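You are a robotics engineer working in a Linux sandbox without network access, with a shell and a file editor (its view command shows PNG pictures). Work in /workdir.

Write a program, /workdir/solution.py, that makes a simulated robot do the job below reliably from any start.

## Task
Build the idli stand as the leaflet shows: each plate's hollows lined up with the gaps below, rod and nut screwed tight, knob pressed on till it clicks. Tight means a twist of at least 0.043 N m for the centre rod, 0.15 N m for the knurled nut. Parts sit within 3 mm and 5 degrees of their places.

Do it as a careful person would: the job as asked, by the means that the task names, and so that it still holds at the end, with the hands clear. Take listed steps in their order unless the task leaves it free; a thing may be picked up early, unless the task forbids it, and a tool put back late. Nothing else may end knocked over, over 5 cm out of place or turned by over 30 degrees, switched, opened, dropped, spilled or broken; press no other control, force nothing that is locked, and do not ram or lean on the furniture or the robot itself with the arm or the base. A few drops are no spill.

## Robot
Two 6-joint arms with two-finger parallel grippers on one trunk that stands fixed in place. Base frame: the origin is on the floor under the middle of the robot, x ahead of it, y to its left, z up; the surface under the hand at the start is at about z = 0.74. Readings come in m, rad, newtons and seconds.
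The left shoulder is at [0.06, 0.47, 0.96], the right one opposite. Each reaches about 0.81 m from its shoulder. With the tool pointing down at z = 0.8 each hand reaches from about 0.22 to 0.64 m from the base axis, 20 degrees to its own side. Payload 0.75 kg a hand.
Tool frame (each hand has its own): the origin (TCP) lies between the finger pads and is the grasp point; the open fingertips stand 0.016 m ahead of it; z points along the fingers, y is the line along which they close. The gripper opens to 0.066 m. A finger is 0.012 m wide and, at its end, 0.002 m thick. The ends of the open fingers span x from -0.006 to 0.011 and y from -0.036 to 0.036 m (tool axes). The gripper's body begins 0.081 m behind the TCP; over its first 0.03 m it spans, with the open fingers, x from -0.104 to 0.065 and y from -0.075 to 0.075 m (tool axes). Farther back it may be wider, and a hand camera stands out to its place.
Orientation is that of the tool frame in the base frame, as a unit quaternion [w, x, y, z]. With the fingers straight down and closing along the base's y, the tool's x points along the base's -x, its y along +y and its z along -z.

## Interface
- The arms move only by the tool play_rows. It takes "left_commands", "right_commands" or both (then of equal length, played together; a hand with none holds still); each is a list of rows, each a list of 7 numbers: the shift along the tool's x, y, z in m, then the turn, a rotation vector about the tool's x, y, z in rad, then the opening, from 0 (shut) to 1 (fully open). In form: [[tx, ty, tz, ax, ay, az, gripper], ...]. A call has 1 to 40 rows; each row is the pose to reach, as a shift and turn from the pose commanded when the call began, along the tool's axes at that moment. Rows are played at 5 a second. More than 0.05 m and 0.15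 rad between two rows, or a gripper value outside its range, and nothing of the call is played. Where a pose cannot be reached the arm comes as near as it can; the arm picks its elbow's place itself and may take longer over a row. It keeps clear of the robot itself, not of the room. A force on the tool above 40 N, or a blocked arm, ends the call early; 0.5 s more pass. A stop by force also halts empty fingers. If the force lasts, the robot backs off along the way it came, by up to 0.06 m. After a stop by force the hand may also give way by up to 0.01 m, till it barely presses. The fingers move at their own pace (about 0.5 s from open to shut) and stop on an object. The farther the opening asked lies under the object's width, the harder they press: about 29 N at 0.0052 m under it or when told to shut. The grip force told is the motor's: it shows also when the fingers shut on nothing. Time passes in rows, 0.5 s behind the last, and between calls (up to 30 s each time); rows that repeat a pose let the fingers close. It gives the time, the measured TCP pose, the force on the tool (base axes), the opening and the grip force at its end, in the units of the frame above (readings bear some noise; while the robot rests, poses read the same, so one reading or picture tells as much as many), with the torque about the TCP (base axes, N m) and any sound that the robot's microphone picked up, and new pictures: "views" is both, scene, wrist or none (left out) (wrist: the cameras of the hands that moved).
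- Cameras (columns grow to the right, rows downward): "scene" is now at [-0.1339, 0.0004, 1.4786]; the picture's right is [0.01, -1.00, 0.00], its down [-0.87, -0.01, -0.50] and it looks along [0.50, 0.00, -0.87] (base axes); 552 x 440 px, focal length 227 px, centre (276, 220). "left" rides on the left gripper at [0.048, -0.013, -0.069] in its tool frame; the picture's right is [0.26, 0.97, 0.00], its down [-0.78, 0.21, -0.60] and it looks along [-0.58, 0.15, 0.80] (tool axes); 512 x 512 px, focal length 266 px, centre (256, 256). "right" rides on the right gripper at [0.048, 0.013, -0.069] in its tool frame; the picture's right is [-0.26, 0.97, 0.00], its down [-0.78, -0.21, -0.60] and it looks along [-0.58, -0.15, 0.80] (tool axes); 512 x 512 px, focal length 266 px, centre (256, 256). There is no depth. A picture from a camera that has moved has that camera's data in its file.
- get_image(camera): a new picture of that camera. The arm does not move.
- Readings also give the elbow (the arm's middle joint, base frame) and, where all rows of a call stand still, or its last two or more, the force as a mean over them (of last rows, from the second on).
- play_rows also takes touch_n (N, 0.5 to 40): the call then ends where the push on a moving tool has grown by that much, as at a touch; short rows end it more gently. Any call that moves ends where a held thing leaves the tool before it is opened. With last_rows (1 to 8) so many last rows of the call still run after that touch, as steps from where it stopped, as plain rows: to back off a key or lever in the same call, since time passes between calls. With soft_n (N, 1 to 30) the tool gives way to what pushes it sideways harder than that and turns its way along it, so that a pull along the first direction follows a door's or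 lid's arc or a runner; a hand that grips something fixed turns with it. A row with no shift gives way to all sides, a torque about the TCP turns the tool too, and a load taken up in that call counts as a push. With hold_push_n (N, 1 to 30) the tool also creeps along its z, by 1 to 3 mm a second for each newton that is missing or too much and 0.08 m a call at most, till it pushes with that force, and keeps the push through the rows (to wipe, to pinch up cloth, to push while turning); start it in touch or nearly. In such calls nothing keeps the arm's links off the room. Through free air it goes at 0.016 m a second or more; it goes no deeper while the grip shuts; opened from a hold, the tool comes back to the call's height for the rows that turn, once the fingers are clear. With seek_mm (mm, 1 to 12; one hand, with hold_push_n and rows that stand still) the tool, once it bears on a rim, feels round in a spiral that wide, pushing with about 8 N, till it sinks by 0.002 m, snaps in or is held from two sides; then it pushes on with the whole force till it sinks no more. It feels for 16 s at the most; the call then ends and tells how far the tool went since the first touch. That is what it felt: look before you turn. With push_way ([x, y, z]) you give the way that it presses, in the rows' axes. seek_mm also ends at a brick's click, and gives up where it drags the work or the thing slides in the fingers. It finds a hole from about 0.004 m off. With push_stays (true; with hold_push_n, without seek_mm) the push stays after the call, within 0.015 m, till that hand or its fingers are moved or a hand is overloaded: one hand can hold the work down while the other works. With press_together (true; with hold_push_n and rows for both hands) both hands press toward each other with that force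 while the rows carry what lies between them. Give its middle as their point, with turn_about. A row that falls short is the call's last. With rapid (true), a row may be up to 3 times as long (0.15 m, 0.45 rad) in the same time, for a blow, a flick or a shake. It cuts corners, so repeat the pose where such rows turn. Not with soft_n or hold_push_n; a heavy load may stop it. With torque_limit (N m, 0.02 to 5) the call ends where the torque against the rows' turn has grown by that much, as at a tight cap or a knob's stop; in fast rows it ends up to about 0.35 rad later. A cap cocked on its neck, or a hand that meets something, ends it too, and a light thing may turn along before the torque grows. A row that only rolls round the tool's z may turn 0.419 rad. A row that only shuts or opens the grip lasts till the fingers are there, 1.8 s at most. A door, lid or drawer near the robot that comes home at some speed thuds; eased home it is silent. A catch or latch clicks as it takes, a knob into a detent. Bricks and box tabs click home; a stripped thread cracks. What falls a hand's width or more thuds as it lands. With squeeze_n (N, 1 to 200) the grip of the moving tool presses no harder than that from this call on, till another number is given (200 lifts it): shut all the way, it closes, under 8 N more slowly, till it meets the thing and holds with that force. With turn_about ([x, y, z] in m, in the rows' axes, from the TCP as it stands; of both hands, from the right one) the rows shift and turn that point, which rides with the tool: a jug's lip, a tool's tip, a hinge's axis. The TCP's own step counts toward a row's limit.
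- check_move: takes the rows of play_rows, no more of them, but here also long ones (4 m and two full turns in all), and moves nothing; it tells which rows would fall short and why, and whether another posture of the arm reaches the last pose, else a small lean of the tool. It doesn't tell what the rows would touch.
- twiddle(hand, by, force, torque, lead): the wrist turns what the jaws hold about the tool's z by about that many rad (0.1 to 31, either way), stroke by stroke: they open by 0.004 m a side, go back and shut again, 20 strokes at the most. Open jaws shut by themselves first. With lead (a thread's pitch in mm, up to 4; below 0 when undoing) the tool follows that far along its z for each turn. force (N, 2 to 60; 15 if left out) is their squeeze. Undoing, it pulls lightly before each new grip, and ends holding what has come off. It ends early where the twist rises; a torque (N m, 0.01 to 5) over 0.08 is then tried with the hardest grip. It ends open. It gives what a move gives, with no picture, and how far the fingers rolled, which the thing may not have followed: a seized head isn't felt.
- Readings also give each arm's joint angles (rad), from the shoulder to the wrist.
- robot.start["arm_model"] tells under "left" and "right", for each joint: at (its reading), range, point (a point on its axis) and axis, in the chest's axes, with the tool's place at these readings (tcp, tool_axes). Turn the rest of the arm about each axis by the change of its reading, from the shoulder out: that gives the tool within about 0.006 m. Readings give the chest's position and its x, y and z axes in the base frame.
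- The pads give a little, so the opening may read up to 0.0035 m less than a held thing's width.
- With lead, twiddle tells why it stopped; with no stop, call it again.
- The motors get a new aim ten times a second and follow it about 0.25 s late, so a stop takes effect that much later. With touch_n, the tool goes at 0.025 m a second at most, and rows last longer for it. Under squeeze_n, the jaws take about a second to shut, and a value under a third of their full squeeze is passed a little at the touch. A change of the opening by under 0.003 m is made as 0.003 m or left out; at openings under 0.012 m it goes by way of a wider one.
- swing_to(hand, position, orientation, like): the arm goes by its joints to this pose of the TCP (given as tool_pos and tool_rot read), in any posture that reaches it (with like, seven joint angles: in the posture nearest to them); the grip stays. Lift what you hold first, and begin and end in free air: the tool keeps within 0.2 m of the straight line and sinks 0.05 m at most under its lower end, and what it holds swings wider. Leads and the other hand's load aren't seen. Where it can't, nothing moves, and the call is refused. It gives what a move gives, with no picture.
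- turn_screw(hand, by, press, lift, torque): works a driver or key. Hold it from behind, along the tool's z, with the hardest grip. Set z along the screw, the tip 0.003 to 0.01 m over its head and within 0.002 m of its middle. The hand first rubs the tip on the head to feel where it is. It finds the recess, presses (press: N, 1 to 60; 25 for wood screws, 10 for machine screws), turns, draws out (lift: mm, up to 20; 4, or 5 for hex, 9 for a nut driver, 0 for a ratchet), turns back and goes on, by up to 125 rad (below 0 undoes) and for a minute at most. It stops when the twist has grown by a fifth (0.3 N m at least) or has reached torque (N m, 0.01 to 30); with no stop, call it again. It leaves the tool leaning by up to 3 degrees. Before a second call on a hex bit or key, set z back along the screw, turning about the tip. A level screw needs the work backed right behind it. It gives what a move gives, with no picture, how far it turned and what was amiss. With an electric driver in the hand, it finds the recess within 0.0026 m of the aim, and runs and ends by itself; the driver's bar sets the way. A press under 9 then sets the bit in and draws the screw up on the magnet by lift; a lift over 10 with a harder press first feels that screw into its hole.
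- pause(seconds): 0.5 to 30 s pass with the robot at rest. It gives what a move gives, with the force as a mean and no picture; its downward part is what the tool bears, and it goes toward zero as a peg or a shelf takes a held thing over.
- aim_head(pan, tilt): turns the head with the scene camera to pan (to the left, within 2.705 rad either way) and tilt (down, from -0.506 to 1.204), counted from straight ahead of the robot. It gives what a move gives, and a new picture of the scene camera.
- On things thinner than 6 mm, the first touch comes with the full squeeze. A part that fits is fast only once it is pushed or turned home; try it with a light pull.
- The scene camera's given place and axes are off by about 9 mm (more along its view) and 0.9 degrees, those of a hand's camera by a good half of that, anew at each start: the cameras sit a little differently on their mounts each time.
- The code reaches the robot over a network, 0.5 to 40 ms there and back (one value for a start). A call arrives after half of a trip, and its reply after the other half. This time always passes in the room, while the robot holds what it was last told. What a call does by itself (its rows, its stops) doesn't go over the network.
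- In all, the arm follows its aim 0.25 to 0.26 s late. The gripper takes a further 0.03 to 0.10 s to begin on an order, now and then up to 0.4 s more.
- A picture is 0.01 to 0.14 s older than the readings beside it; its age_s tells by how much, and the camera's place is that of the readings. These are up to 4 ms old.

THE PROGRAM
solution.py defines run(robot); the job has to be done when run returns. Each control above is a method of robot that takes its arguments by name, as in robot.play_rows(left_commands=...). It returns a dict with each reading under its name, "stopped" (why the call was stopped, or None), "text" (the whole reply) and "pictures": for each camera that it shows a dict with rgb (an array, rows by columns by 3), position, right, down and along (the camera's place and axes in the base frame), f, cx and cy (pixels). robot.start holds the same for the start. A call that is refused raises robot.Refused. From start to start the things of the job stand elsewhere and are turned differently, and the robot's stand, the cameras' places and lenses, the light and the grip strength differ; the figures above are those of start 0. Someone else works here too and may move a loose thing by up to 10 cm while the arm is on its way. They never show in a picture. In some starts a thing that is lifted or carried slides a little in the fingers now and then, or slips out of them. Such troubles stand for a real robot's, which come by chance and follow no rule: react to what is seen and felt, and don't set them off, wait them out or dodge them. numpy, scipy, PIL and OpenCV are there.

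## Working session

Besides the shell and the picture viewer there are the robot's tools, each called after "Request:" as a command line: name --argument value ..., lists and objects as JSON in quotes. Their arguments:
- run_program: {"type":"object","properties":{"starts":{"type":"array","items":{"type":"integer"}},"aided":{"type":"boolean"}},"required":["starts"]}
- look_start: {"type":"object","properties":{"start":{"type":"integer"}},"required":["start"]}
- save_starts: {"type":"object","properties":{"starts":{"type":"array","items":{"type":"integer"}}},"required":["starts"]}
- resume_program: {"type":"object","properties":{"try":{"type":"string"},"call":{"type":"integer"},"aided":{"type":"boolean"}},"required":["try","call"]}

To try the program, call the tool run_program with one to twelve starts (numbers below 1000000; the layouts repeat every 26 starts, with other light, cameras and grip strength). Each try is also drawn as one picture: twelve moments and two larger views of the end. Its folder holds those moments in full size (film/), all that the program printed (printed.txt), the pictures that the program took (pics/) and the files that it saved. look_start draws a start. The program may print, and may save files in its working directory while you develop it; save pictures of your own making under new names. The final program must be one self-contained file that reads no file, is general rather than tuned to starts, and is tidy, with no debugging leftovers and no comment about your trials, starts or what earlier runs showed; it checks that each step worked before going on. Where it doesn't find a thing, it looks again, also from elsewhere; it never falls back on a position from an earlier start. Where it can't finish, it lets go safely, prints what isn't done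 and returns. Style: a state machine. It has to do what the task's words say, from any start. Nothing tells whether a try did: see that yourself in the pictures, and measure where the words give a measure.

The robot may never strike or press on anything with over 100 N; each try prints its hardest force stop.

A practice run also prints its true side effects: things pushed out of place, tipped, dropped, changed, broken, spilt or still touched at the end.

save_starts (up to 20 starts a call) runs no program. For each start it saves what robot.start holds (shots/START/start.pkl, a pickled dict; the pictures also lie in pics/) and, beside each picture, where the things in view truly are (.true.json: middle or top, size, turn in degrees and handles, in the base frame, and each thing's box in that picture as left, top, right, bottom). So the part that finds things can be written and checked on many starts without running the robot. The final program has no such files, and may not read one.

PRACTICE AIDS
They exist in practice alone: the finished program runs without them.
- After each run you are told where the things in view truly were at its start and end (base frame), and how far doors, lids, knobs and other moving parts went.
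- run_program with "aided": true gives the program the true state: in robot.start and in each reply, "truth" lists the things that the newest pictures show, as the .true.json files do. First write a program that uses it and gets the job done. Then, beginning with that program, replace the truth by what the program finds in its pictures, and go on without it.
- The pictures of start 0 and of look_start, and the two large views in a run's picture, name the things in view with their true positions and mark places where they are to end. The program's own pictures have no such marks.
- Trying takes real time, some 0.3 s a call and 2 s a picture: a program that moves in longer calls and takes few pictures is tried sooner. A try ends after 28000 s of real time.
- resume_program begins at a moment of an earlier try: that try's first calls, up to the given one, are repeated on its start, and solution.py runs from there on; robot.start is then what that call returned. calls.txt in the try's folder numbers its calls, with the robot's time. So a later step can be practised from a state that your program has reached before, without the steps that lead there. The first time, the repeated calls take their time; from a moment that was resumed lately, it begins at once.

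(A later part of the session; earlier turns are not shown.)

```bash
cd /workdir && cat src/60_job.py
```

```text
# ------------------------------------------------------------ state machine

LEAD = 1.25 * MM                             # of both threads
MOST_TROUBLES, MOST_DETOURS = 7, 16          # in a row, without any headway


class State(Enum):
    CALIBRATE = auto()
    SURVEY = auto()
    CHOOSE = auto()
    PICK = auto()
    SET_DOWN = auto()
    PLANT_ROD = auto()
    THREAD = auto()
    INSPECT = auto()
    ALIGN = auto()
    SCREW = auto()
    TIGHTEN_ROD = auto()
    TIGHTEN_NUT = auto()
    PRESS = auto()
    RECOVER = auto()
    FINISH = auto()
    DONE = auto()


class Job:
    """The states; each does one step, checks it and names the next."""

    def __init__(self, robot):
        self.robot = robot
        self.arms = [Arm(robot, side) for side in SIDES]
        self.world = self.site = self.plan = self.hold = self.views = None
        self.working = None                  # the arm that is not parked
        self.witness = None                  # the arm that last saw the stand
        self.fast = []                       # the parts that have been screwed tight or pressed home
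        self.rod_in_socket = True
        self.troubles = self.detours = 0     # since the last headway

    def use(self, arm):
        """Park the other arm, so that only one is over the board."""
        if self.working not in (None, arm):
            travel(self.working, self.world, PARKED)
            arm.sync()
        self.working = arm
        return arm

    def nearest(self, place):
        return min(self.arms, key=lambda arm: flat(place - SHOULDER[arm.side]))

    def calibrate(self):
        for arm in self.arms:
            arm.sync()
        for arm in self.arms:
            arm.follow(arm.joint_path(arm.aim, PARKED))
        picture = self.robot.get_image(camera="scene")["pictures"]["scene"]
        board = find_board(View(picture, np.array(picture["position"]), camera_axes(picture)))
        self.views = []
        for arm in self.arms:
            for q in SURVEY:
                arm.follow(arm.joint_path(arm.aim, q))
                self.views.append(arm.look())
            arm.follow(arm.joint_path(arm.aim, PARKED))
        board, miss = calibrate(self.views, board)
        self.world = World(board)
        return State.SURVEY

    def tour(self):
        """Pictures of the whole table, each time from somewhat other places."""
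        views = []
        for arm in sorted(self.arms, key=lambda arm: arm is not self.working):
            self.use(arm).opening = FULL_OPENING
            for q in SURVEY + RANDOM.uniform(-0.06, 0.06, SURVEY.shape):
                if route(arm, self.world, q):
                    travel(arm, self.world, q)
                    views.append(arm.look())
        return views

    def survey(self):
        """Find the fixtures and every part that is not yet built in."""
        world = self.world
        views, self.views = self.views or self.tour(), None
        for view in views:
            hide(view, world.built)
        wanted = ORDER[len(world.built):]
        table = Map(world, views)
        known = [part for part in world.loose if part.kind in GREY]
        world.front, world.loose, world.posts = table.table_front(), [], world.posts[:0]
        for kind in (PLATE, FOOT, SOCKET, SLEEVE):
            world.loose += table.sightings(kind, 1 if kind is SOCKET else wanted.count(kind))
        world.posts = table.leaflet()
        greys = table.sightings(NUT, 6)
        world.loose += greys
        world.posts = np.vstack([world.posts, table.pegs()])
        for socket in [part for part in world.loose if part.kind is SOCKET]:
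            world.loose.remove(socket)
            world.posts = np.vstack([world.posts, [*socket.pos[:2], SOCKET.radius, socket.pos[2] + SOCKET.above]])
            world.loose += [Part(ROD, at_height(socket.pos, BOARD_Z + ROD.rest))] * self.rod_in_socket
        found = [part for part in known if any(flat(part.pos - guess.pos) < 8 * MM for guess in greys)]
        unknown = [guess for guess in greys if all(flat(part.pos - guess.pos) >= 8 * MM for part in found)]
        found += self.tell_apart(unknown, [kind for kind in GREY if kind in wanted and all(p.kind is not kind for p in found)])
        world.loose = [part for part in world.loose if part not in greys] + found
        return State.CHOOSE

    def tell_apart(self, guesses, kinds):
        """Look closely at the small grey things, the likeliest first, till these kinds are among them."""
        world, fits, best = self.world, [], []
        for guess in sorted(guesses[:len(kinds)], key=lambda part: part.pos[1]) + guesses[len(kinds):]:
            if len(best) == len(kinds):
                break
            arm = self.use(self.nearest(guess.pos))
            views = [look_at(arm, world, guess.pos, 0.15)]
            views.append(look_at(arm, world, guess.pos, 0.15, views[0]))
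            fits.append({kind: locate(world, kind, guess.pos, views) for kind in kinds})
            choices = [[fit[kind] for fit, kind in zip(order, kinds) if fit and fit[kind].match > 2 * LEAST_MATCH]
                       for order in itertools.permutations(fits + [None] * (len(kinds) - 1), len(kinds))]
            best = max(choices, key=lambda parts: sum(part.score for part in parts))
        return best

    def choose(self):
        """Decide what comes next."""
        world, self.detours = self.world, self.detours + 1
        last = world.built[-1].kind if world.built else None
        if last in (ROD, NUT, KNOB) and last not in self.fast:
            return State.PRESS if last is KNOB else State.SCREW
        if last is KNOB:
            return State.FINISH
        if last is PLATE and abs(self.misturn()) > 2.5 * DEG:
            return State.ALIGN
        self.site = self.site or choose_site(self.arms, world)
        self.plan = clearing_plan(self.arms, world, self.site)
        if self.plan:
            return State.PICK
        kind = ORDER[len(world.built)]
        parts = [part for part in world.loose if part.kind is kind]
        if not parts:
            raise Trouble("no %s is to be seen" % kind.name)
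        goal, rise = (self.site, 0.0) if kind is FOOT else seat(world.built, kind)
        self.plan = fetch_plan(self.arms, world, parts, goal, rise, self.site)
        if self.plan is None:
            raise Trouble("there is no way to bring the %s" % kind.name)
        return State.PICK

    def see_stand(self, arm, view=None, whole=True):
        """Take the stand's place and turn from its topmost wide part; if not whole, the turn is that part's alone."""
        world = self.world
        wide = [part for part in world.built if part.kind.period][-1]
        view = view or look_at(arm, world, wide.pos, 0.21)
        seen = search([Part(wide.kind, wide.pos, rot) for rot in TURNS], [view], [0.008, 0.008, 0, 0, 0, 0.05], 2000)
        seen = polish(seen, [view], [0.003, 0.003, 0.4 * MM, 0, 0, 0.1])
        if seen.match < LEAST_MATCH:
            raise Trouble("the stand is not where it was")
        turn = rot_z(wrap(seen.yaw - wide.yaw, wide.kind.period))
        for part in world.built:
            part.pos = at_height(seen.pos, part.pos[2])
            part.rot = turn @ part.rot if whole or part is wide else part.rot
        self.witness = arm
        return seen

    def sight(self, part, views):
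        """Take the part's pose from these pictures; the newest has to show it. A rod stands where its socket is."""
        socketed = part.kind is ROD and self.rod_in_socket
        views = views[:1] if socketed else views
        seen = locate(self.world, SOCKET if socketed else part.kind, part.pos, views)
        part.match = rated(seen, views[-1:]).match
        if part.match < LEAST_MATCH:
            raise Trouble("the %s is not where it was" % part.kind.name)
        part.pos, part.rot = (at_height(seen.pos, part.pos[2]), part.rot) if socketed else (seen.pos, seen.rot)

    def replan(self):
        """The same move, with the grasp fitted to the part's newest pose; None if it doesn't do any more."""
        old, arm, world = self.plan, self.plan.arm, self.world
        options = grasps(arm, world, old.part)
        for option in options:
            option.cost += 0.7 * np.linalg.norm(vector_of(old.rot.T @ option.rot))
        plan = cheapest(world, options, old.goals, old.rise)
        if plan is not None:
            plan.final, self.plan = old.final, plan
        return plan

    def pick(self):
        """Look at the part from afar and from just over it, take it and lift it."""
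        world, part, arm = self.world, self.plan.part, self.use(self.plan.arm)
        if world.built and self.plan.final and self.witness is not arm:
            self.see_stand(arm)
        low = at_height(part.pos, min(part.pos[2], BOARD_Z + 0.02))
        views = [look_at(arm, world, low, {PLATE: 0.21, FOOT: 0.21, ROD: 0.26}.get(part.kind, 0.15))]
        for _ in range(4):
            self.sight(part, views)
            plan = self.replan()
            if plan is None:
                if len(views) > 1:
                    return State.CHOOSE
                views.append(look_at(arm, world, low, 0.17, views[0]))
                continue
            hover = plan.pos + (HOVER + 15 * MM * (part.kind is ROD)) * UP
            if np.linalg.norm(hover - arm.pos) < 15 * MM and np.linalg.norm(vector_of(arm.rot.T @ plan.rot)) < 0.3:
                break
            arm.opening = opening_for(part.kind) + 20 * MM
            go_to(arm, world, hover, plan.rot)
            views = views[:2] + [arm.look()]
        else:
            raise Trouble("the pose of the %s is unclear" % part.kind.name)
        self.hold = close_on(arm, part, plan.pos, plan.rot)
        world.loose.remove(part)
        self.rod_in_socket &= part.kind is not ROD
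        arm.heard = ""
        arm.line(arm.pos + HOVER * UP, arm.rot, step=0.01)
        check_hold(arm, part.kind)
        if not plan.final or part.kind is FOOT:
            return State.SET_DOWN
        return State.PLANT_ROD if part.kind is ROD else State.THREAD

    def bring(self, goals, rise):
        """Carry the held part to that far over the handiest of the goals, and see how it is held.

        Gives this goal and the picture.
        """
        arm, kind = self.plan.arm, self.hold.kind
        _, goal = placing(arm, self.world, self.hold, goals, rise)
        if goal is None:
            raise Trouble("there is no way to place the %s" % kind.name)
        pos, rot = tool_for(self.hold, goal)
        pos = pos + rise * UP
        if kind is ROD and self.plan.final:
            pos = pos + between_legs(self.world.built[0], pos + rot @ arm.mount[0], goal.pos + (rise - 0.13) * UP)
        go_to(arm, self.world, pos, rot, self.hold)
        check_hold(arm, kind)
        view = arm.look()
        self.hold = seen_hold(self.hold, view)
        return goal, view

    def set_down(self):
        """Put the held part on the board."""
        arm = self.plan.arm
        goal, _ = self.bring(self.plan.goals, HOVER)
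        pos, rot = tool_for(self.hold, goal)
        arm.line(pos + 6 * MM * UP, rot, step=0.012)
        arm.settle(pos + 5 * MM * UP, rot, within=(2 * MM,) * 3)
        lower(arm, pos - 2 * MM * UP, rot, step=3 * MM)
        check_hold(arm, goal.kind)
        goal.pos = at_height(arm.point(self.hold.pos), goal.pos[2])
        self.hold = None
        (self.world.built if self.plan.final else self.world.loose).append(goal)
        let_go(arm)
        return State.INSPECT if self.plan.final else State.CHOOSE

    def plant_rod(self):
        """Set the rod's stud into the foot; it has caught when the foot rises with it."""
        arm, world, foot = self.plan.arm, self.world, self.world.built[0]
        for attempt in range(6):
            goal, view = self.bring(turned(seat(world.built, ROD)[0]), HOVER)
            hide(view, [carried(self.hold, arm.pos, arm.rot)], 0)
            self.see_stand(arm, view)
            goal.pos = at_height(foot.pos, goal.pos[2]) + heading(2.4 * attempt) * 2 * MM * (attempt > 1)
            pos, rot = tool_for(self.hold, goal)
            arm.line(pos + 30 * MM * UP, rot, step=0.012)
            arm.line(pos + 9 * MM * UP, rot, step=0.008)
            arm.settle(pos + 8 * MM * UP, rot, point=self.hold.pos - self.hold.axis * ROD.below)
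            lower(arm, pos - 6 * MM * UP, rot, step=3 * MM)
            touched = arm.pos
            arm.line(touched + 20 * MM * UP, rot, step=0.006)
            check_hold(arm, ROD)
            view = arm.look()
            down, up = (search([Part(FOOT, foot.pos + rise * UP, foot.rot)], [view], [0.006, 0.006, 0.001, 0.03, 0.03, 0.1], 1200)
                        for rise in (0, arm.pos[2] - touched[2]))
            if up.score > down.score:
                lower(arm, touched - 1 * MM * UP, rot, step=5 * MM)
                self.hold = None
                world.built.append(goal)
                let_go(arm)
                return State.SCREW
        raise Trouble("the rod doesn't catch in the foot")

    def thread(self):
        """Lower the held part over the rod's tip till it is felt to sit where it belongs."""
        arm, world, kind = self.plan.arm, self.world, self.hold.kind
        target, rise = seat(world.built, kind)
        goal, _ = self.bring(turned(target), rise + 25 * MM)
        pos, rot = tool_for(self.hold, goal)
        arm.line(pos + (rise + 7 * MM) * UP, rot, step=0.012)
        arm.settle(pos + (rise + 6 * MM) * UP, rot, point=self.hold.pos - self.hold.axis * kind.below)
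        if not work_down(arm, pos + (rise - 4 * MM) * UP, rot):
            raise Trouble("the %s doesn't go over the tip" % kind.name)
        if kind is not KNOB:
            work_down(arm, pos + max(rise - 30 * MM, 2 * MM) * UP, rot, 6 * MM)
        lower(arm, pos + 4 * MM * UP, rot, step=25 * MM)
        lower(arm, pos - 5 * MM * UP, rot, step=3 * MM)
        check_hold(arm, kind)
        if abs(arm.pos[2] - pos[2]) > 3.5 * MM:
            raise Trouble("the %s doesn't sit where it belongs" % kind.name)
        self.hold = None
        world.built.append(goal)
        let_go(arm)
        return State.INSPECT

    def inspect(self):
        """Look at the stand; a plate just put on has to be turned right."""
        built = self.world.built
        self.see_stand(self.working, whole=built[-1].kind is not PLATE)
        return State.CHOOSE

    def misturn(self):
        """How far the last part, if it is a plate, has to turn to lie right."""
        *below, last = self.world.built
        return wrap(seat(below, PLATE)[0].yaw - last.yaw, PLATE.period) if last.kind is PLATE else 0.0

    def align(self):
        """Turn the top plate on the rod till its hollows lie over the gaps below."""
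        world, plate = self.world, self.world.built[-1]
        goal = Part(PLATE, plate.pos, rot_z(self.misturn()) @ plate.rot)
        plan = cheapest(world, [plan for arm in self.arms for plan in grasps(arm, world, plate)], [goal])
        if plan is None:
            raise Trouble("there is no way to turn the plate")
        arm = self.use(plan.arm)
        if self.witness is not arm:
            self.see_stand(arm)
            return State.CHOOSE
        arm.opening = opening_for(PLATE)
        go_to(arm, world, plan.pos + HOVER * UP, plan.rot)
        pos, rot = tool_for(close_on(arm, plate, plan.pos, plan.rot), goal)
        arm.line(arm.pos + 5 * MM * UP, arm.rot)
        arm.line(pos + 5 * MM * UP, rot, step=0.01)
        lower(arm, pos - 2 * MM * UP, rot, step=3 * MM)
        plate.rot = goal.rot
        let_go(arm)
        return State.INSPECT

    def screw(self):
        """Run the rod or the nut down its thread, stroke by stroke."""
        world, part = self.world, self.world.built[-1]
        arm = self.use(self.nearest(part.pos))
        if self.witness is not arm or part.kind is ROD:
            self.see_stand(arm)
        home = seat(world.built[:-1], part.kind)[0].pos[2] - THREAD_RUN
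        pos, rot = from_above(arm, part)
        arm.opening = 2 * part.kind.radius + 10 * MM
        go_to(arm, world, at_height(pos, BOARD_Z + ROD_TOP + 28 * MM), rot)
        arm.line(pos + 3 * MM * UP, rot, step=0.008)
        tight = False
        while part.pos[2] - home > LEAD / 10 and not tight:
            turn, tight = stroke(arm, part, min((part.pos[2] - home) / LEAD * 2 * np.pi, 2 * STROKE), FAST_STEP)
            part.pos[2] -= turn / (2 * np.pi) * LEAD
        if part.pos[2] - home > 2 * LEAD:
            raise Trouble("the %s jams before it is home" % part.kind.name)
        part.pos[2] = home
        return State.TIGHTEN_ROD if part.kind is ROD else State.TIGHTEN_NUT

    def tighten_rod(self):
        """Turn the rod by its collar till it is tight, and on to its stop, so that the nut can't drag it round later."""
        world, rod, arm = self.world, self.world.built[-1], self.working
        let_go(arm)
        for _ in range(2):
            self.see_stand(arm)
            collar = Part(COLLAR, at_height(rod.pos, BOARD_Z + COLLAR_TOP - 3 * MM))
            plan = collar_grasp(arm, world, collar)
            arm.opening = opening_for(COLLAR)
            go_to(arm, world, plan.pos + HOVER * UP, plan.rot)
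            close_on(arm, collar, plan.pos, plan.rot)
            tight = swivel(arm, collar.pos, COLLAR_TURN - 0.15, torque_limit=TIGHT[ROD] + TWIST_MARGIN)
            if tight:
                swivel(arm, collar.pos, 0.15)
                self.fast.append(ROD)
            let_go(arm)
            if tight:
                return State.INSPECT
        rod.pos[2] += LEAD
        raise Trouble("the rod doesn't get tight")

    def tighten_nut(self):
        """Turn the nut on slowly, till two strokes have ended at the twist that is asked for."""
        nut, arm = self.world.built[-1], self.working
        tight_strokes = 0
        for _ in range(5):
            tight_strokes += stroke(arm, nut, 39 * SLOW_STEP, SLOW_STEP)[1]
            if tight_strokes == 2:
                self.fast.append(NUT)
                let_go(arm)
                return State.INSPECT
        nut.pos[2] += LEAD
        raise Trouble("the nut doesn't get tight")

    def press(self):
        """Push on the knob with the shut fingers, harder and harder till it is heard to snap home."""
        knob = self.world.built[-1]
        arm = self.use(self.nearest(knob.pos))
        if self.witness is not arm:
            self.see_stand(arm)
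        rot = tool_rot(bearing(knob.pos - SHOULDER[arm.side]), 0.3)
        pos = knob.pos + KNOB.above * UP - rot @ FINGER_END
        arm.opening = 0
        go_to(arm, self.world, pos + 25 * MM * UP, rot)
        arm.line(pos + 6 * MM * UP, rot, step=0.008)
        arm.settle(pos + 4 * MM * UP, rot, within=(1 * MM,) * 3)
        lower(arm, pos - 5 * MM * UP, rot)
        touching = arm.q.copy()
        for force in (12, 16, 20, 24, 28):
            arm.bear_down(force, touching)
            if "snap" in arm.heard + self.plan.arm.heard:
                self.fast.append(KNOB)
                let_go(arm)
                arm.opening = FULL_OPENING
                return State.CHOOSE
        raise Trouble("the knob doesn't click")

    def recover(self):
        """Draw back, put down what is still in the fingers, or else look at everything afresh."""
        arm, world = self.working, self.world
        self.witness = None
        if world is None:
            return State.CALIBRATE
        if self.hold and holds(arm, self.hold.kind):
            part = carried(self.hold, arm.pos, arm.rot)
            over_stand = len(world.built) > 1 and flat(part.pos - world.built[0].pos) < 0.02
            rise = BOARD_Z + (ROD_TOP if over_stand else 0.03) + part.kind.rest + 15 * MM - part.pos[2]
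            if rise > 0:
                arm.line(arm.pos + rise * UP, arm.rot, step=0.008)
            if part.kind is ROD and self.plan.final:
                return State.PLANT_ROD
            self.plan = way_down(world, self.plan, self.hold, self.site)
            return State.SET_DOWN
        self.hold = None
        if arm is not None:
            let_go(arm)
        return State.SURVEY

    def finish(self):
        """Put down what is still held, take the hands out of the way, and tell what is left undone."""
        built = self.world.built if self.world else []
        undone = [part.kind.name + " not made fast" for part in built if part.kind in (ROD, NUT, KNOB) and part.kind not in self.fast]
        undone += [kind.name + " not put on" for kind in ORDER[len(built):]]
        if undone:
            print("Not done:", ", ".join(undone))
        arm = self.working
        if arm and not arm.opening:
            with contextlib.suppress(Trouble, self.robot.Refused):
                lower(arm, at_height(arm.pos, BOARD_Z + 0.015), arm.rot, step=6 * MM)
            with contextlib.suppress(Trouble, self.robot.Refused):
                let_go(arm)
        if arm:
            with contextlib.suppress(Trouble, self.robot.Refused):
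                travel(arm, self.world, PARKED)
        return State.DONE

    def headway(self):
        return len(self.world.built) + len(self.fast) if self.world else 0

    def run(self, state=State.CALIBRATE):
        while state is not State.DONE:
            before = self.headway()
            try:
                state = getattr(self, state.name.lower())()
            except (Trouble, self.robot.Refused) as trouble:
                print("%s: %s" % (state.name, trouble))
                self.troubles, state = self.troubles + 1, State.RECOVER
            if self.headway() > before:
                self.troubles = self.detours = 0
            if (self.troubles > MOST_TROUBLES or self.detours > MOST_DETOURS) and state is not State.DONE:
                state = State.FINISH


def run(robot):
    Job(robot).run()
```

```bash
cd /workdir && cat src/00_head.py src/10_kin.py src/15_view.py src/20_arm.py
```

```text
"""Builds the idli stand of the leaflet with two soft-jointed arms."""
import contextlib
import copy
import itertools
from dataclasses import dataclass
from enum import Enum, auto

import cv2
import numpy as np
from scipy import ndimage
from scipy.optimize import least_squares
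from scipy.spatial.transform import Rotation

MM = 1e-3
DEG = np.pi / 180
UP = np.array([0.0, 0.0, 1.0])
SIDES = ("left", "right")


# ---------------------------------------------------------------- geometry

def unit(v):
    return v / (np.linalg.norm(v, axis=-1, keepdims=True) + 1e-12)


def wrap(angle, period=2 * np.pi):
    return (angle + period / 2) % period - period / 2


def rot_y(a):
    c, s = np.cos(a), np.sin(a)
    return np.array([[c, 0, s], [0, 1, 0], [-s, 0, c]])


def rot_z(a):
    c, s = np.cos(a), np.sin(a)
    return np.array([[c, -s, 0], [s, c, 0], [0, 0, 1]])


def rot_of(vector):
    return cv2.Rodrigues(np.asarray(vector, float))[0]


def vector_of(rot):
    return Rotation.from_matrix(rot).as_rotvec()


def angle_between(a, b):
    return float(np.arccos(np.clip(unit(a) @ unit(b), -1, 1)))


def turn_onto(a, b):
    """The smallest rotation that takes direction a to direction b."""
    return rot_of(unit(np.cross(a, b)) * angle_between(a, b))


def heading(angle):
    return np.array([np.cos(angle), np.sin(angle), 0.0])


def bearing(v):
    return float(np.arctan2(v[1], v[0]))


def flat(v):
    """Length of the level part of v."""
    return np.hypot(v[..., 0], v[..., 1])


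def at_height(p, z):
    return np.array([p[0], p[1], z])


def tool_rot(yaw, tilt=0.0, roll=0.0):
    """Fingers down, then tipped by tilt so that they point toward yaw."""
    return rot_z(yaw) @ rot_y(np.pi - tilt) @ rot_z(roll)


# -------------------------------------------------------------- kinematics

SHOULDER = {"left": np.array([0.06, 0.47, 0.96]), "right": np.array([0.06, -0.47, 0.96])}
JOINT_SIGN = {"left": np.array([-1.0, 1, 1, -1, 1, -1]), "right": np.ones(6)}
UPPER_ARM = np.array([0.05955, 0.0, 0.3])
FOREARM, HAND = 0.3, 0.1997
JOINT_MIN = np.array([-2.9, -1.7, 0.45, -2.6, 0.22, -2.9])   # clear of stops and singularities
JOINT_MAX = np.array([2.9, 1.16, 2.9, 2.6, 2.1, 2.9])


def chain(side, q):
    """Tool position and rotation, and a point and the axis of every joint."""
    a = q * JOINT_SIGN[side]
    base = rot_z(a[0])
    upper = base @ rot_y(a[1])
    fore = upper @ rot_y(a[2])
    rolled = fore @ rot_z(a[3])
    rot = rolled @ rot_y(a[4]) @ rot_z(a[5])
    shoulder = SHOULDER[side]
    elbow = shoulder + upper @ UPPER_ARM
    wrist = elbow + fore[:, 2] * FOREARM
    points = np.array([shoulder, shoulder, elbow, wrist, wrist, wrist])
    axes = np.array([UP, base[:, 1], base[:, 1], fore[:, 2], rolled[:, 1], rot[:, 2]])
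    return wrist + rot[:, 2] * HAND, rot, points, axes * JOINT_SIGN[side][:, None]


def forward(side, q):
    return chain(side, q)[:2]


def jacobian(side, q, point=np.zeros(3)):
    """Motion of a point of the tool, and the tool's turn, per joint."""
    pos, rot, points, axes = chain(side, q)
    return np.vstack([np.cross(axes, pos + rot @ point - points).T, axes.T])


def inverse(side, pos, rot):
    """Joint angles with the elbow up and the wrist bent down; None if out of reach."""
    wrist = pos - rot[:, 2] * HAND - SHOULDER[side]
    upper, crank = np.linalg.norm(UPPER_ARM), np.arctan2(UPPER_ARM[0], UPPER_ARM[2])
    cosine = (wrist @ wrist - upper ** 2 - FOREARM ** 2) / (2 * upper * FOREARM)
    if abs(cosine) > 1:
        return None
    bend = np.arccos(cosine)
    lean = np.arctan2(flat(wrist), wrist[2]) - np.arctan2(FOREARM * np.sin(bend), upper + FOREARM * cosine)
    m = (rot_z(bearing(wrist)) @ rot_y(lean + bend)).T @ rot
    q = [bearing(wrist), lean - crank, bend + crank, np.arctan2(m[1, 2], m[0, 2]),
         np.arccos(np.clip(m[2, 2], -1, 1)), np.arctan2(m[2, 1], -m[2, 0])]
    return np.array(q) * JOINT_SIGN[side]


def shoulder_load(side, q):
    """Torque of the arm's own weight about the shoulder, N m."""
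    pos, _, points, _ = chain(side, q)
    out = heading(q[0] * JOINT_SIGN[side][0])
    return float((np.array([points[2], points[4], pos]) - points[0]) @ out @ [8.1, 8.1, 3.3])


def joint_slack(side, q):
    """How far each joint sags under its command, and half the band that friction leaves it."""
    load = shoulder_load(side, q)
    sag = np.array([0, 1.0 + 2.4 * load, 9.0, 0, 1.5, 0]) * 1e-3
    band = np.array([2.2, 4.5 + 1.25 * abs(load), 7.0, 2.5, 3.2, 2.5]) * 1e-3
    return sag, band


# ---------------------------------------------------------------- pictures

def camera_axes(picture):
    u, _, v = np.linalg.svd([picture["right"], picture["down"], picture["along"]])
    return u @ v


def sample(image, pixels):
    """The image's values at these pixel positions."""
    pixels = np.asarray(pixels, np.float32) - 0.5
    grid = pixels.reshape(-1, pixels.shape[-2], 2)
    values = cv2.remap(image, grid[..., 0], grid[..., 1], cv2.INTER_LINEAR, borderMode=cv2.BORDER_REPLICATE)
    return values.reshape(pixels.shape[:-1] + image.shape[2:])


def rising_edges(image, pixels, normals, reach):
    """Along each normal, the offset and the slope of the steepest rise."""
    steps = np.arange(-reach - 1, reach + 1.01, 0.5)
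    values = sample(image, pixels[:, None] + normals[:, None] * steps[:, None])
    slopes = values[:, 2:] - values[:, :-2]
    best = slopes[:, 1:-1].argmax(1) + 1
    before, peak, after = (slopes[np.arange(len(best)), best + k] for k in (-1, 0, 1))
    fraction = np.clip((before - after) / (2 * (before - 2 * peak + after) - 1e-9), -1, 1)
    return steps[best + 1] + 0.5 * fraction, peak


class View:
    """A picture and the pose of its camera."""

    def __init__(self, picture, pos, axes):
        self.rgb = picture["rgb"]
        self.f, self.centre = picture["f"], np.array([picture["cx"], picture["cy"]])
        self.pos, self.axes, self.up = pos, axes, UP
        self.arm = self.q = self.hidden = None
        self.maps = {}

    def project(self, points):
        local = (points - self.pos) @ self.axes.T
        return self.centre + self.f * local[..., :2] / np.maximum(local[..., 2:], 1e-3)

    def shows(self, points, margin=3):
        pixels = self.project(points)
        return np.all((pixels > margin) & (pixels < 2 * self.centre - margin), axis=-1)

    def colours(self):
        """The picture without its camera's colour cast."""
        return (self.rgb * self.arm.gains).astype(np.float32)

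    def rays(self, pixels):
        level = (np.asarray(pixels) - self.centre) / self.f
        return level @ self.axes[:2] + self.axes[2]

    def at_level(self, pixels, z):
        """Where the rays through these pixels meet the height z."""
        rays = self.rays(pixels)
        return self.pos + rays * (z - self.pos[2]) / np.minimum(rays[..., 2:], -1e-3)


# -------------------------------------------------------------------- arms

FULL_OPENING = 0.066
JOINT_STIFFNESS = np.array([43, 265, 227, 10.4, 37, 10.4])     # N m per rad
PLATFORM_FRONT, PLATFORM_TOP = 0.192, 0.840  # of the robot's own base, with the margin that it keeps
GRIP = np.array([0.0035, 0.0, 0.011])        # the spot between the fingertips that holds things
FINGER_BODY = ((0.003, 0.002, 0.011, 0.005), (0.001, 0.004, -0.002, 0.009),
               (-0.003, 0.009, -0.022, 0.017), (-0.006, 0.016, -0.05, 0.027))
HAND_BODY = np.array([[x, y, -0.098, 0.022] for x in (-0.02, 0.007) for y in (-0.058, -0.029, 0, 0.029, 0.058)]
                     + [[-0.088, y, -0.113, 0.023] for y in (-0.008, 0.008)]
                     + [[-0.062, 0, -0.134, 0.025], [0, 0, -0.125, 0.042], [0, 0, -0.16, 0.042], [0, 0, -HAND, 0.045]])


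class Trouble(Exception):
    """A step did not go as planned."""


class Arm:
    """One arm, moved in true poses: it makes up for joint offsets, sag and friction."""

    def __init__(self, robot, side):
        self.robot, self.side = robot, side
        self.offsets = np.zeros(6)           # true joint angles less the readings
        self.base_error = np.zeros(6)        # the shoulder's shift and turn, base frame
        self.mount_error = np.zeros(6)       # the camera's shift and turn, tool frame
        self.opening = FULL_OPENING
        self.trim = np.zeros((2, 6))         # learnt corrections to both edges of the friction band
        self.way = np.zeros(6)               # the edge that each joint is on, from -1 to 1
        self.heard = ""                      # the sounds since this was last cleared
        self.drift = 0                       # calls since the command was last known exactly
        self.note(robot.start)
        self.aim = self.q.copy()
        self.command = forward(side, self.q)
        camera = robot.start["pictures"][side]
        pos, rot = self.command
        self.mount = rot.T @ (camera["position"] - pos), camera_axes(camera) @ rot
        self.body = np.vstack([[0.051, self.mount[0][1], -0.082, 0.02], HAND_BODY])
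        self.gains = np.ones(3)              # these undo the camera's colour cast

    def note(self, reply):
        """Take in the readings of a reply."""
        side = self.side
        self.reply = reply
        q = np.delete(np.array(reply[side + "_joint angles"]), 2)
        pos, rot = forward(side, q)
        w, x, y, z = reply[side + "_tool_rot"]
        turn = vector_of(Rotation.from_quat([x, y, z, w]).as_matrix() @ rot.T)
        weight = np.r_[[1 / 0.1e-3] * 3, [1 / 0.8e-3] * 3, [1 / 0.8e-3] * 6]
        rows = np.vstack([jacobian(side, q), np.eye(6)]) * weight[:, None]
        miss = np.r_[reply[side + "_tool_pos"] - pos, turn, np.zeros(6)] * weight
        self.q = q + np.linalg.lstsq(rows, miss, rcond=None)[0]
        self.pos, self.rot = self.pose_at(self.q)
        self.gap = reply[side + "_finger_gap"]
        shoulder = jacobian(side, self.q)[:, 1]
        force = reply.get(side + "_mean force", reply[side + "_wrist_force"])
        self.push = shoulder @ np.r_[force, reply[side + "_ft_torque"]] / shoulder[2]
        self.heard += str(reply.get("heard", ""))
        return reply

    def links_at(self, q):
        """At these readings: the true places of the elbow, the wrist and the tool, and the tool's rotation."""
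        pos, rot, points, _ = chain(self.side, q + self.offsets)
        tilt, shoulder = rot_of(self.base_error[3:]), SHOULDER[self.side]
        return (np.array([points[2], points[4], pos]) - shoulder) @ tilt.T + shoulder + self.base_error[:3], tilt @ rot

    def pose_at(self, q):
        places, rot = self.links_at(q)
        return places[2], rot

    def joints_for(self, pos, rot):
        """The readings at which the tool truly has this pose; None if out of reach."""
        tilt, shoulder = rot_of(self.base_error[3:]), SHOULDER[self.side]
        q = inverse(self.side, (pos - shoulder - self.base_error[:3]) @ tilt + shoulder, tilt.T @ rot)
        if q is None:
            return None
        q = q - self.offsets
        return q if np.all(q > JOINT_MIN) and np.all(q < JOINT_MAX) and self.platform_room(q, pos) > 0 else None

    def platform_room(self, q, pos):
        """How far the hand, with the tool at about pos and as the robot reckons it, keeps off the robot's base."""
        if pos[0] > PLATFORM_FRONT + 0.27 or pos[2] > PLATFORM_TOP + 0.12:
            return 1.0
        pos, rot = forward(self.side, q)
        beyond = np.maximum(pos + self.body[:, :3] @ rot.T - [PLATFORM_FRONT, np.inf, PLATFORM_TOP], 0)
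        return float((np.linalg.norm(beyond, axis=1) - self.body[:, 3]).min())

    def point(self, local):
        """Where a point that rides with the tool is now."""
        return self.pos + self.rot @ local

    def sync(self):
        """Make the command a known one again, where the arm stands."""
        sag, _ = joint_slack(self.side, self.q)
        q = self.q - sag
        pos, rot = forward(self.side, q)
        x, y, z, w = Rotation.from_matrix(rot).as_quat()
        with contextlib.suppress(self.robot.Refused):
            self.note(self.robot.swing_to(hand=self.side, position=pos.tolist(), orientation=[w, x, y, z],
                                          like=np.insert(q, 2, 0).tolist()))
            self.command, self.drift = (pos, rot), 0
        self.aim, self.way[:], self.trim[:] = self.q.copy(), 0, 0

    def send(self, poses, **options):
        """Play commanded poses as rows, split where they are too long."""
        steps = [self.command]
        for pos, rot in poses:
            p0, r0 = steps[-1]
            shift, turn = np.linalg.norm(pos - p0), vector_of(r0.T @ rot)
            most = 0.41 if shift + flat(turn) < 1e-6 else 0.14
            count = int(max(shift / 0.047, np.linalg.norm(turn) / most)) + 1
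            steps += [(p0 + (pos - p0) * t, r0 @ rot_of(turn * t)) for t in np.arange(1, count) / count] + [(pos, rot)]
        for first in range(1, len(steps), 40):
            pos, rot = self.command
            rows = [[*(rot.T @ (p - pos)).tolist(), *vector_of(rot.T @ r).tolist(),
                     float(np.clip(self.opening / FULL_OPENING, 0, 1))] for p, r in steps[first:first + 40]]
            reply = self.note(self.robot.play_rows(**{self.side + "_commands": rows}, **options))
            self.command, self.drift = steps[first:first + 40][-1], self.drift + 1
            if reply["stopped"]:
                self.command = forward(self.side, self.q)
                self.sync()
                if "torque grew" in reply["text"]:
                    break
                raise Trouble("the %s arm was stopped: %s" % (self.side, reply["stopped"]))
        return reply

    def command_for(self, q, force=0.0):
        """The command under which the arm has these readings and presses down with this force."""
        sag, band = joint_slack(self.side, q)
        trim = (self.trim[0] * (1 - self.way) + self.trim[1] * (1 + self.way)) / 2
        lean = jacobian(self.side, q + self.offsets)[2] * -force / JOINT_STIFFNESS
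        return forward(self.side, q - sag + band * self.way + trim + lean)

    def follow(self, path, hold=1, force=0.0, **options):
        """Go through these joint readings, one a row."""
        poses = []
        for q in path:
            self.way = np.clip(self.way + (q - self.aim) / 0.6e-3, -1, 1)
            self.aim = q
            poses.append(self.command_for(q, force))
        return self.send(poses + poses[-1:] * hold, **options)

    def learn(self, gain=0.7):
        """After a move through free air: correct the band's edges by what the joints fell short."""
        if np.abs(self.aim - self.q).max() > 0.15:
            self.sync()
            raise Trouble("the %s arm fell short" % self.side)
        miss = gain * np.clip(self.aim - self.q, -0.015, 0.015)
        self.trim[0] += miss * (self.way < -0.99)
        self.trim[1] += miss * (self.way > 0.99)
        self.aim = self.q.copy()

    def joint_path(self, start, goal, step=0.028):
        """Rows of a move that is straight in the joints."""
        poses = [forward(self.side, start + (goal - start) * t) for t in np.linspace(0, 1, 9)]
        shift = max(np.linalg.norm(a[0] - b[0]) for a, b in zip(poses, poses[1:]))
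        turn = max(np.linalg.norm(vector_of(a[1].T @ b[1])) for a, b in zip(poses, poses[1:]))
        count = int(8 * max(shift / step, turn / (3.4 * step), np.abs(goal - start).max() / (40 * step))) + 1
        return [start + (goal - start) * (k + 1) / count for k in range(count)]

    def line_path(self, start, pos, rot, step=0.02):
        """Rows of a straight move of the tool; None if it leaves the reach."""
        p0, r0 = self.pose_at(start)
        turn = vector_of(r0.T @ rot)
        count = int(max(np.linalg.norm(pos - p0) / step, np.linalg.norm(turn) / (4 * step))) + 1
        path = [start]
        for t in np.arange(1, count + 1) / count:
            q = self.joints_for(p0 + (pos - p0) * t, r0 @ rot_of(turn * t))
                return None
            path.append(q)
        return path[1:]

    def line(self, pos, rot, step=0.02, hold=1, free=True, **options):
        path = self.line_path(self.aim, pos, rot, step)
        if path is None:
            raise Trouble("a straight move is out of reach")
        reply = self.follow(path, hold, **options)
        if free:
            self.learn()
        return reply

    def settle(self, pos, rot, within=(0.6 * MM, 0.6 * MM, 1.0 * MM), point=np.zeros(3), tries=8):
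        """Bring the tool, and this point of it above all, onto a pose by small steps that spare reversals."""
        within, pos = np.asarray(within), pos + rot @ point
        for _ in range(tries):
            miss = pos - self.point(point)
            if np.all(np.abs(miss) < within):
                break
            weight = np.r_[2 / within, [1 / (0.5 * DEG)] * 3]
            rows = jacobian(self.side, self.q + self.offsets, point) * weight[:, None]
            wanted = np.r_[miss, vector_of(rot @ self.rot.T)] * weight
            ease = np.full(6, 10e-3)
            band = joint_slack(self.side, self.q)[1]
            for _ in range(3):
                step = np.linalg.lstsq(np.vstack([rows, np.diag(1 / ease)]), np.r_[wanted, np.zeros(6)], rcond=None)[0]
                ease = np.where(step * self.way < 0, np.minimum(ease, 2e-5 / band), ease)
            moving = np.abs(step) > 0.5e-3
            turned = moving & (np.sign(step) != self.way)
            self.way = np.where(moving, np.sign(step), self.way)
            self.trim[(self.way > 0).astype(int), range(6)] -= 0.1 * band * self.way * turned
            self.aim = self.q + step * moving
            self.follow([self.aim])
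            self.learn()
        return pos - self.point(point)

    def grip(self, opening, rows=3, **options):
        self.opening = opening
        return self.send([self.command] * rows, **options)

    def bear_down(self, force, q):
        """Stay at these readings and press down on what the tool holds or touches."""
        sag, band = joint_slack(self.side, q)
        lean = jacobian(self.side, q + self.offsets)[:3].T @ (-force * UP) / JOINT_STIFFNESS
        lean[1] += band[1] * (force > 0)
        self.way[:], self.aim = 0, q.copy()
        return self.send([forward(self.side, q - sag + self.trim.mean(0) * [0, 1, 1, 0, 0, 0] + lean)] * 2)

    @property
    def rolled(self):
        """How far the wrist is rolled; more screws in."""
        return self.q[5] * JOINT_SIGN[self.side][5]

    def roll(self, angle, step=0.4, **options):
        pos, rot = self.command
        count = int(abs(angle) / step) + 1
        reply = self.send([(pos, rot @ rot_z(angle * (k + 1) / count)) for k in range(count)], **options)
        self.aim = np.r_[self.aim[:5], self.q[5]]
        return reply

    def camera_at(self, q):
        pos, rot = self.pose_at(q)
        place, axes = self.camera_in_tool()
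        return pos + rot @ place, axes @ rot.T

    def camera_in_tool(self):
        return self.mount[0] + self.mount_error[:3], rot_of(self.mount_error[3:]) @ self.mount[1]

    def look(self):
        """Hold still and take a picture."""
        picture = self.send([self.command], views="wrist")["pictures"][self.side]
        view = View(picture, *self.camera_at(self.q))
        view.arm, view.q = self, self.q.copy()
        view.hidden = finger_mask(view, self.gap)
        return view
```

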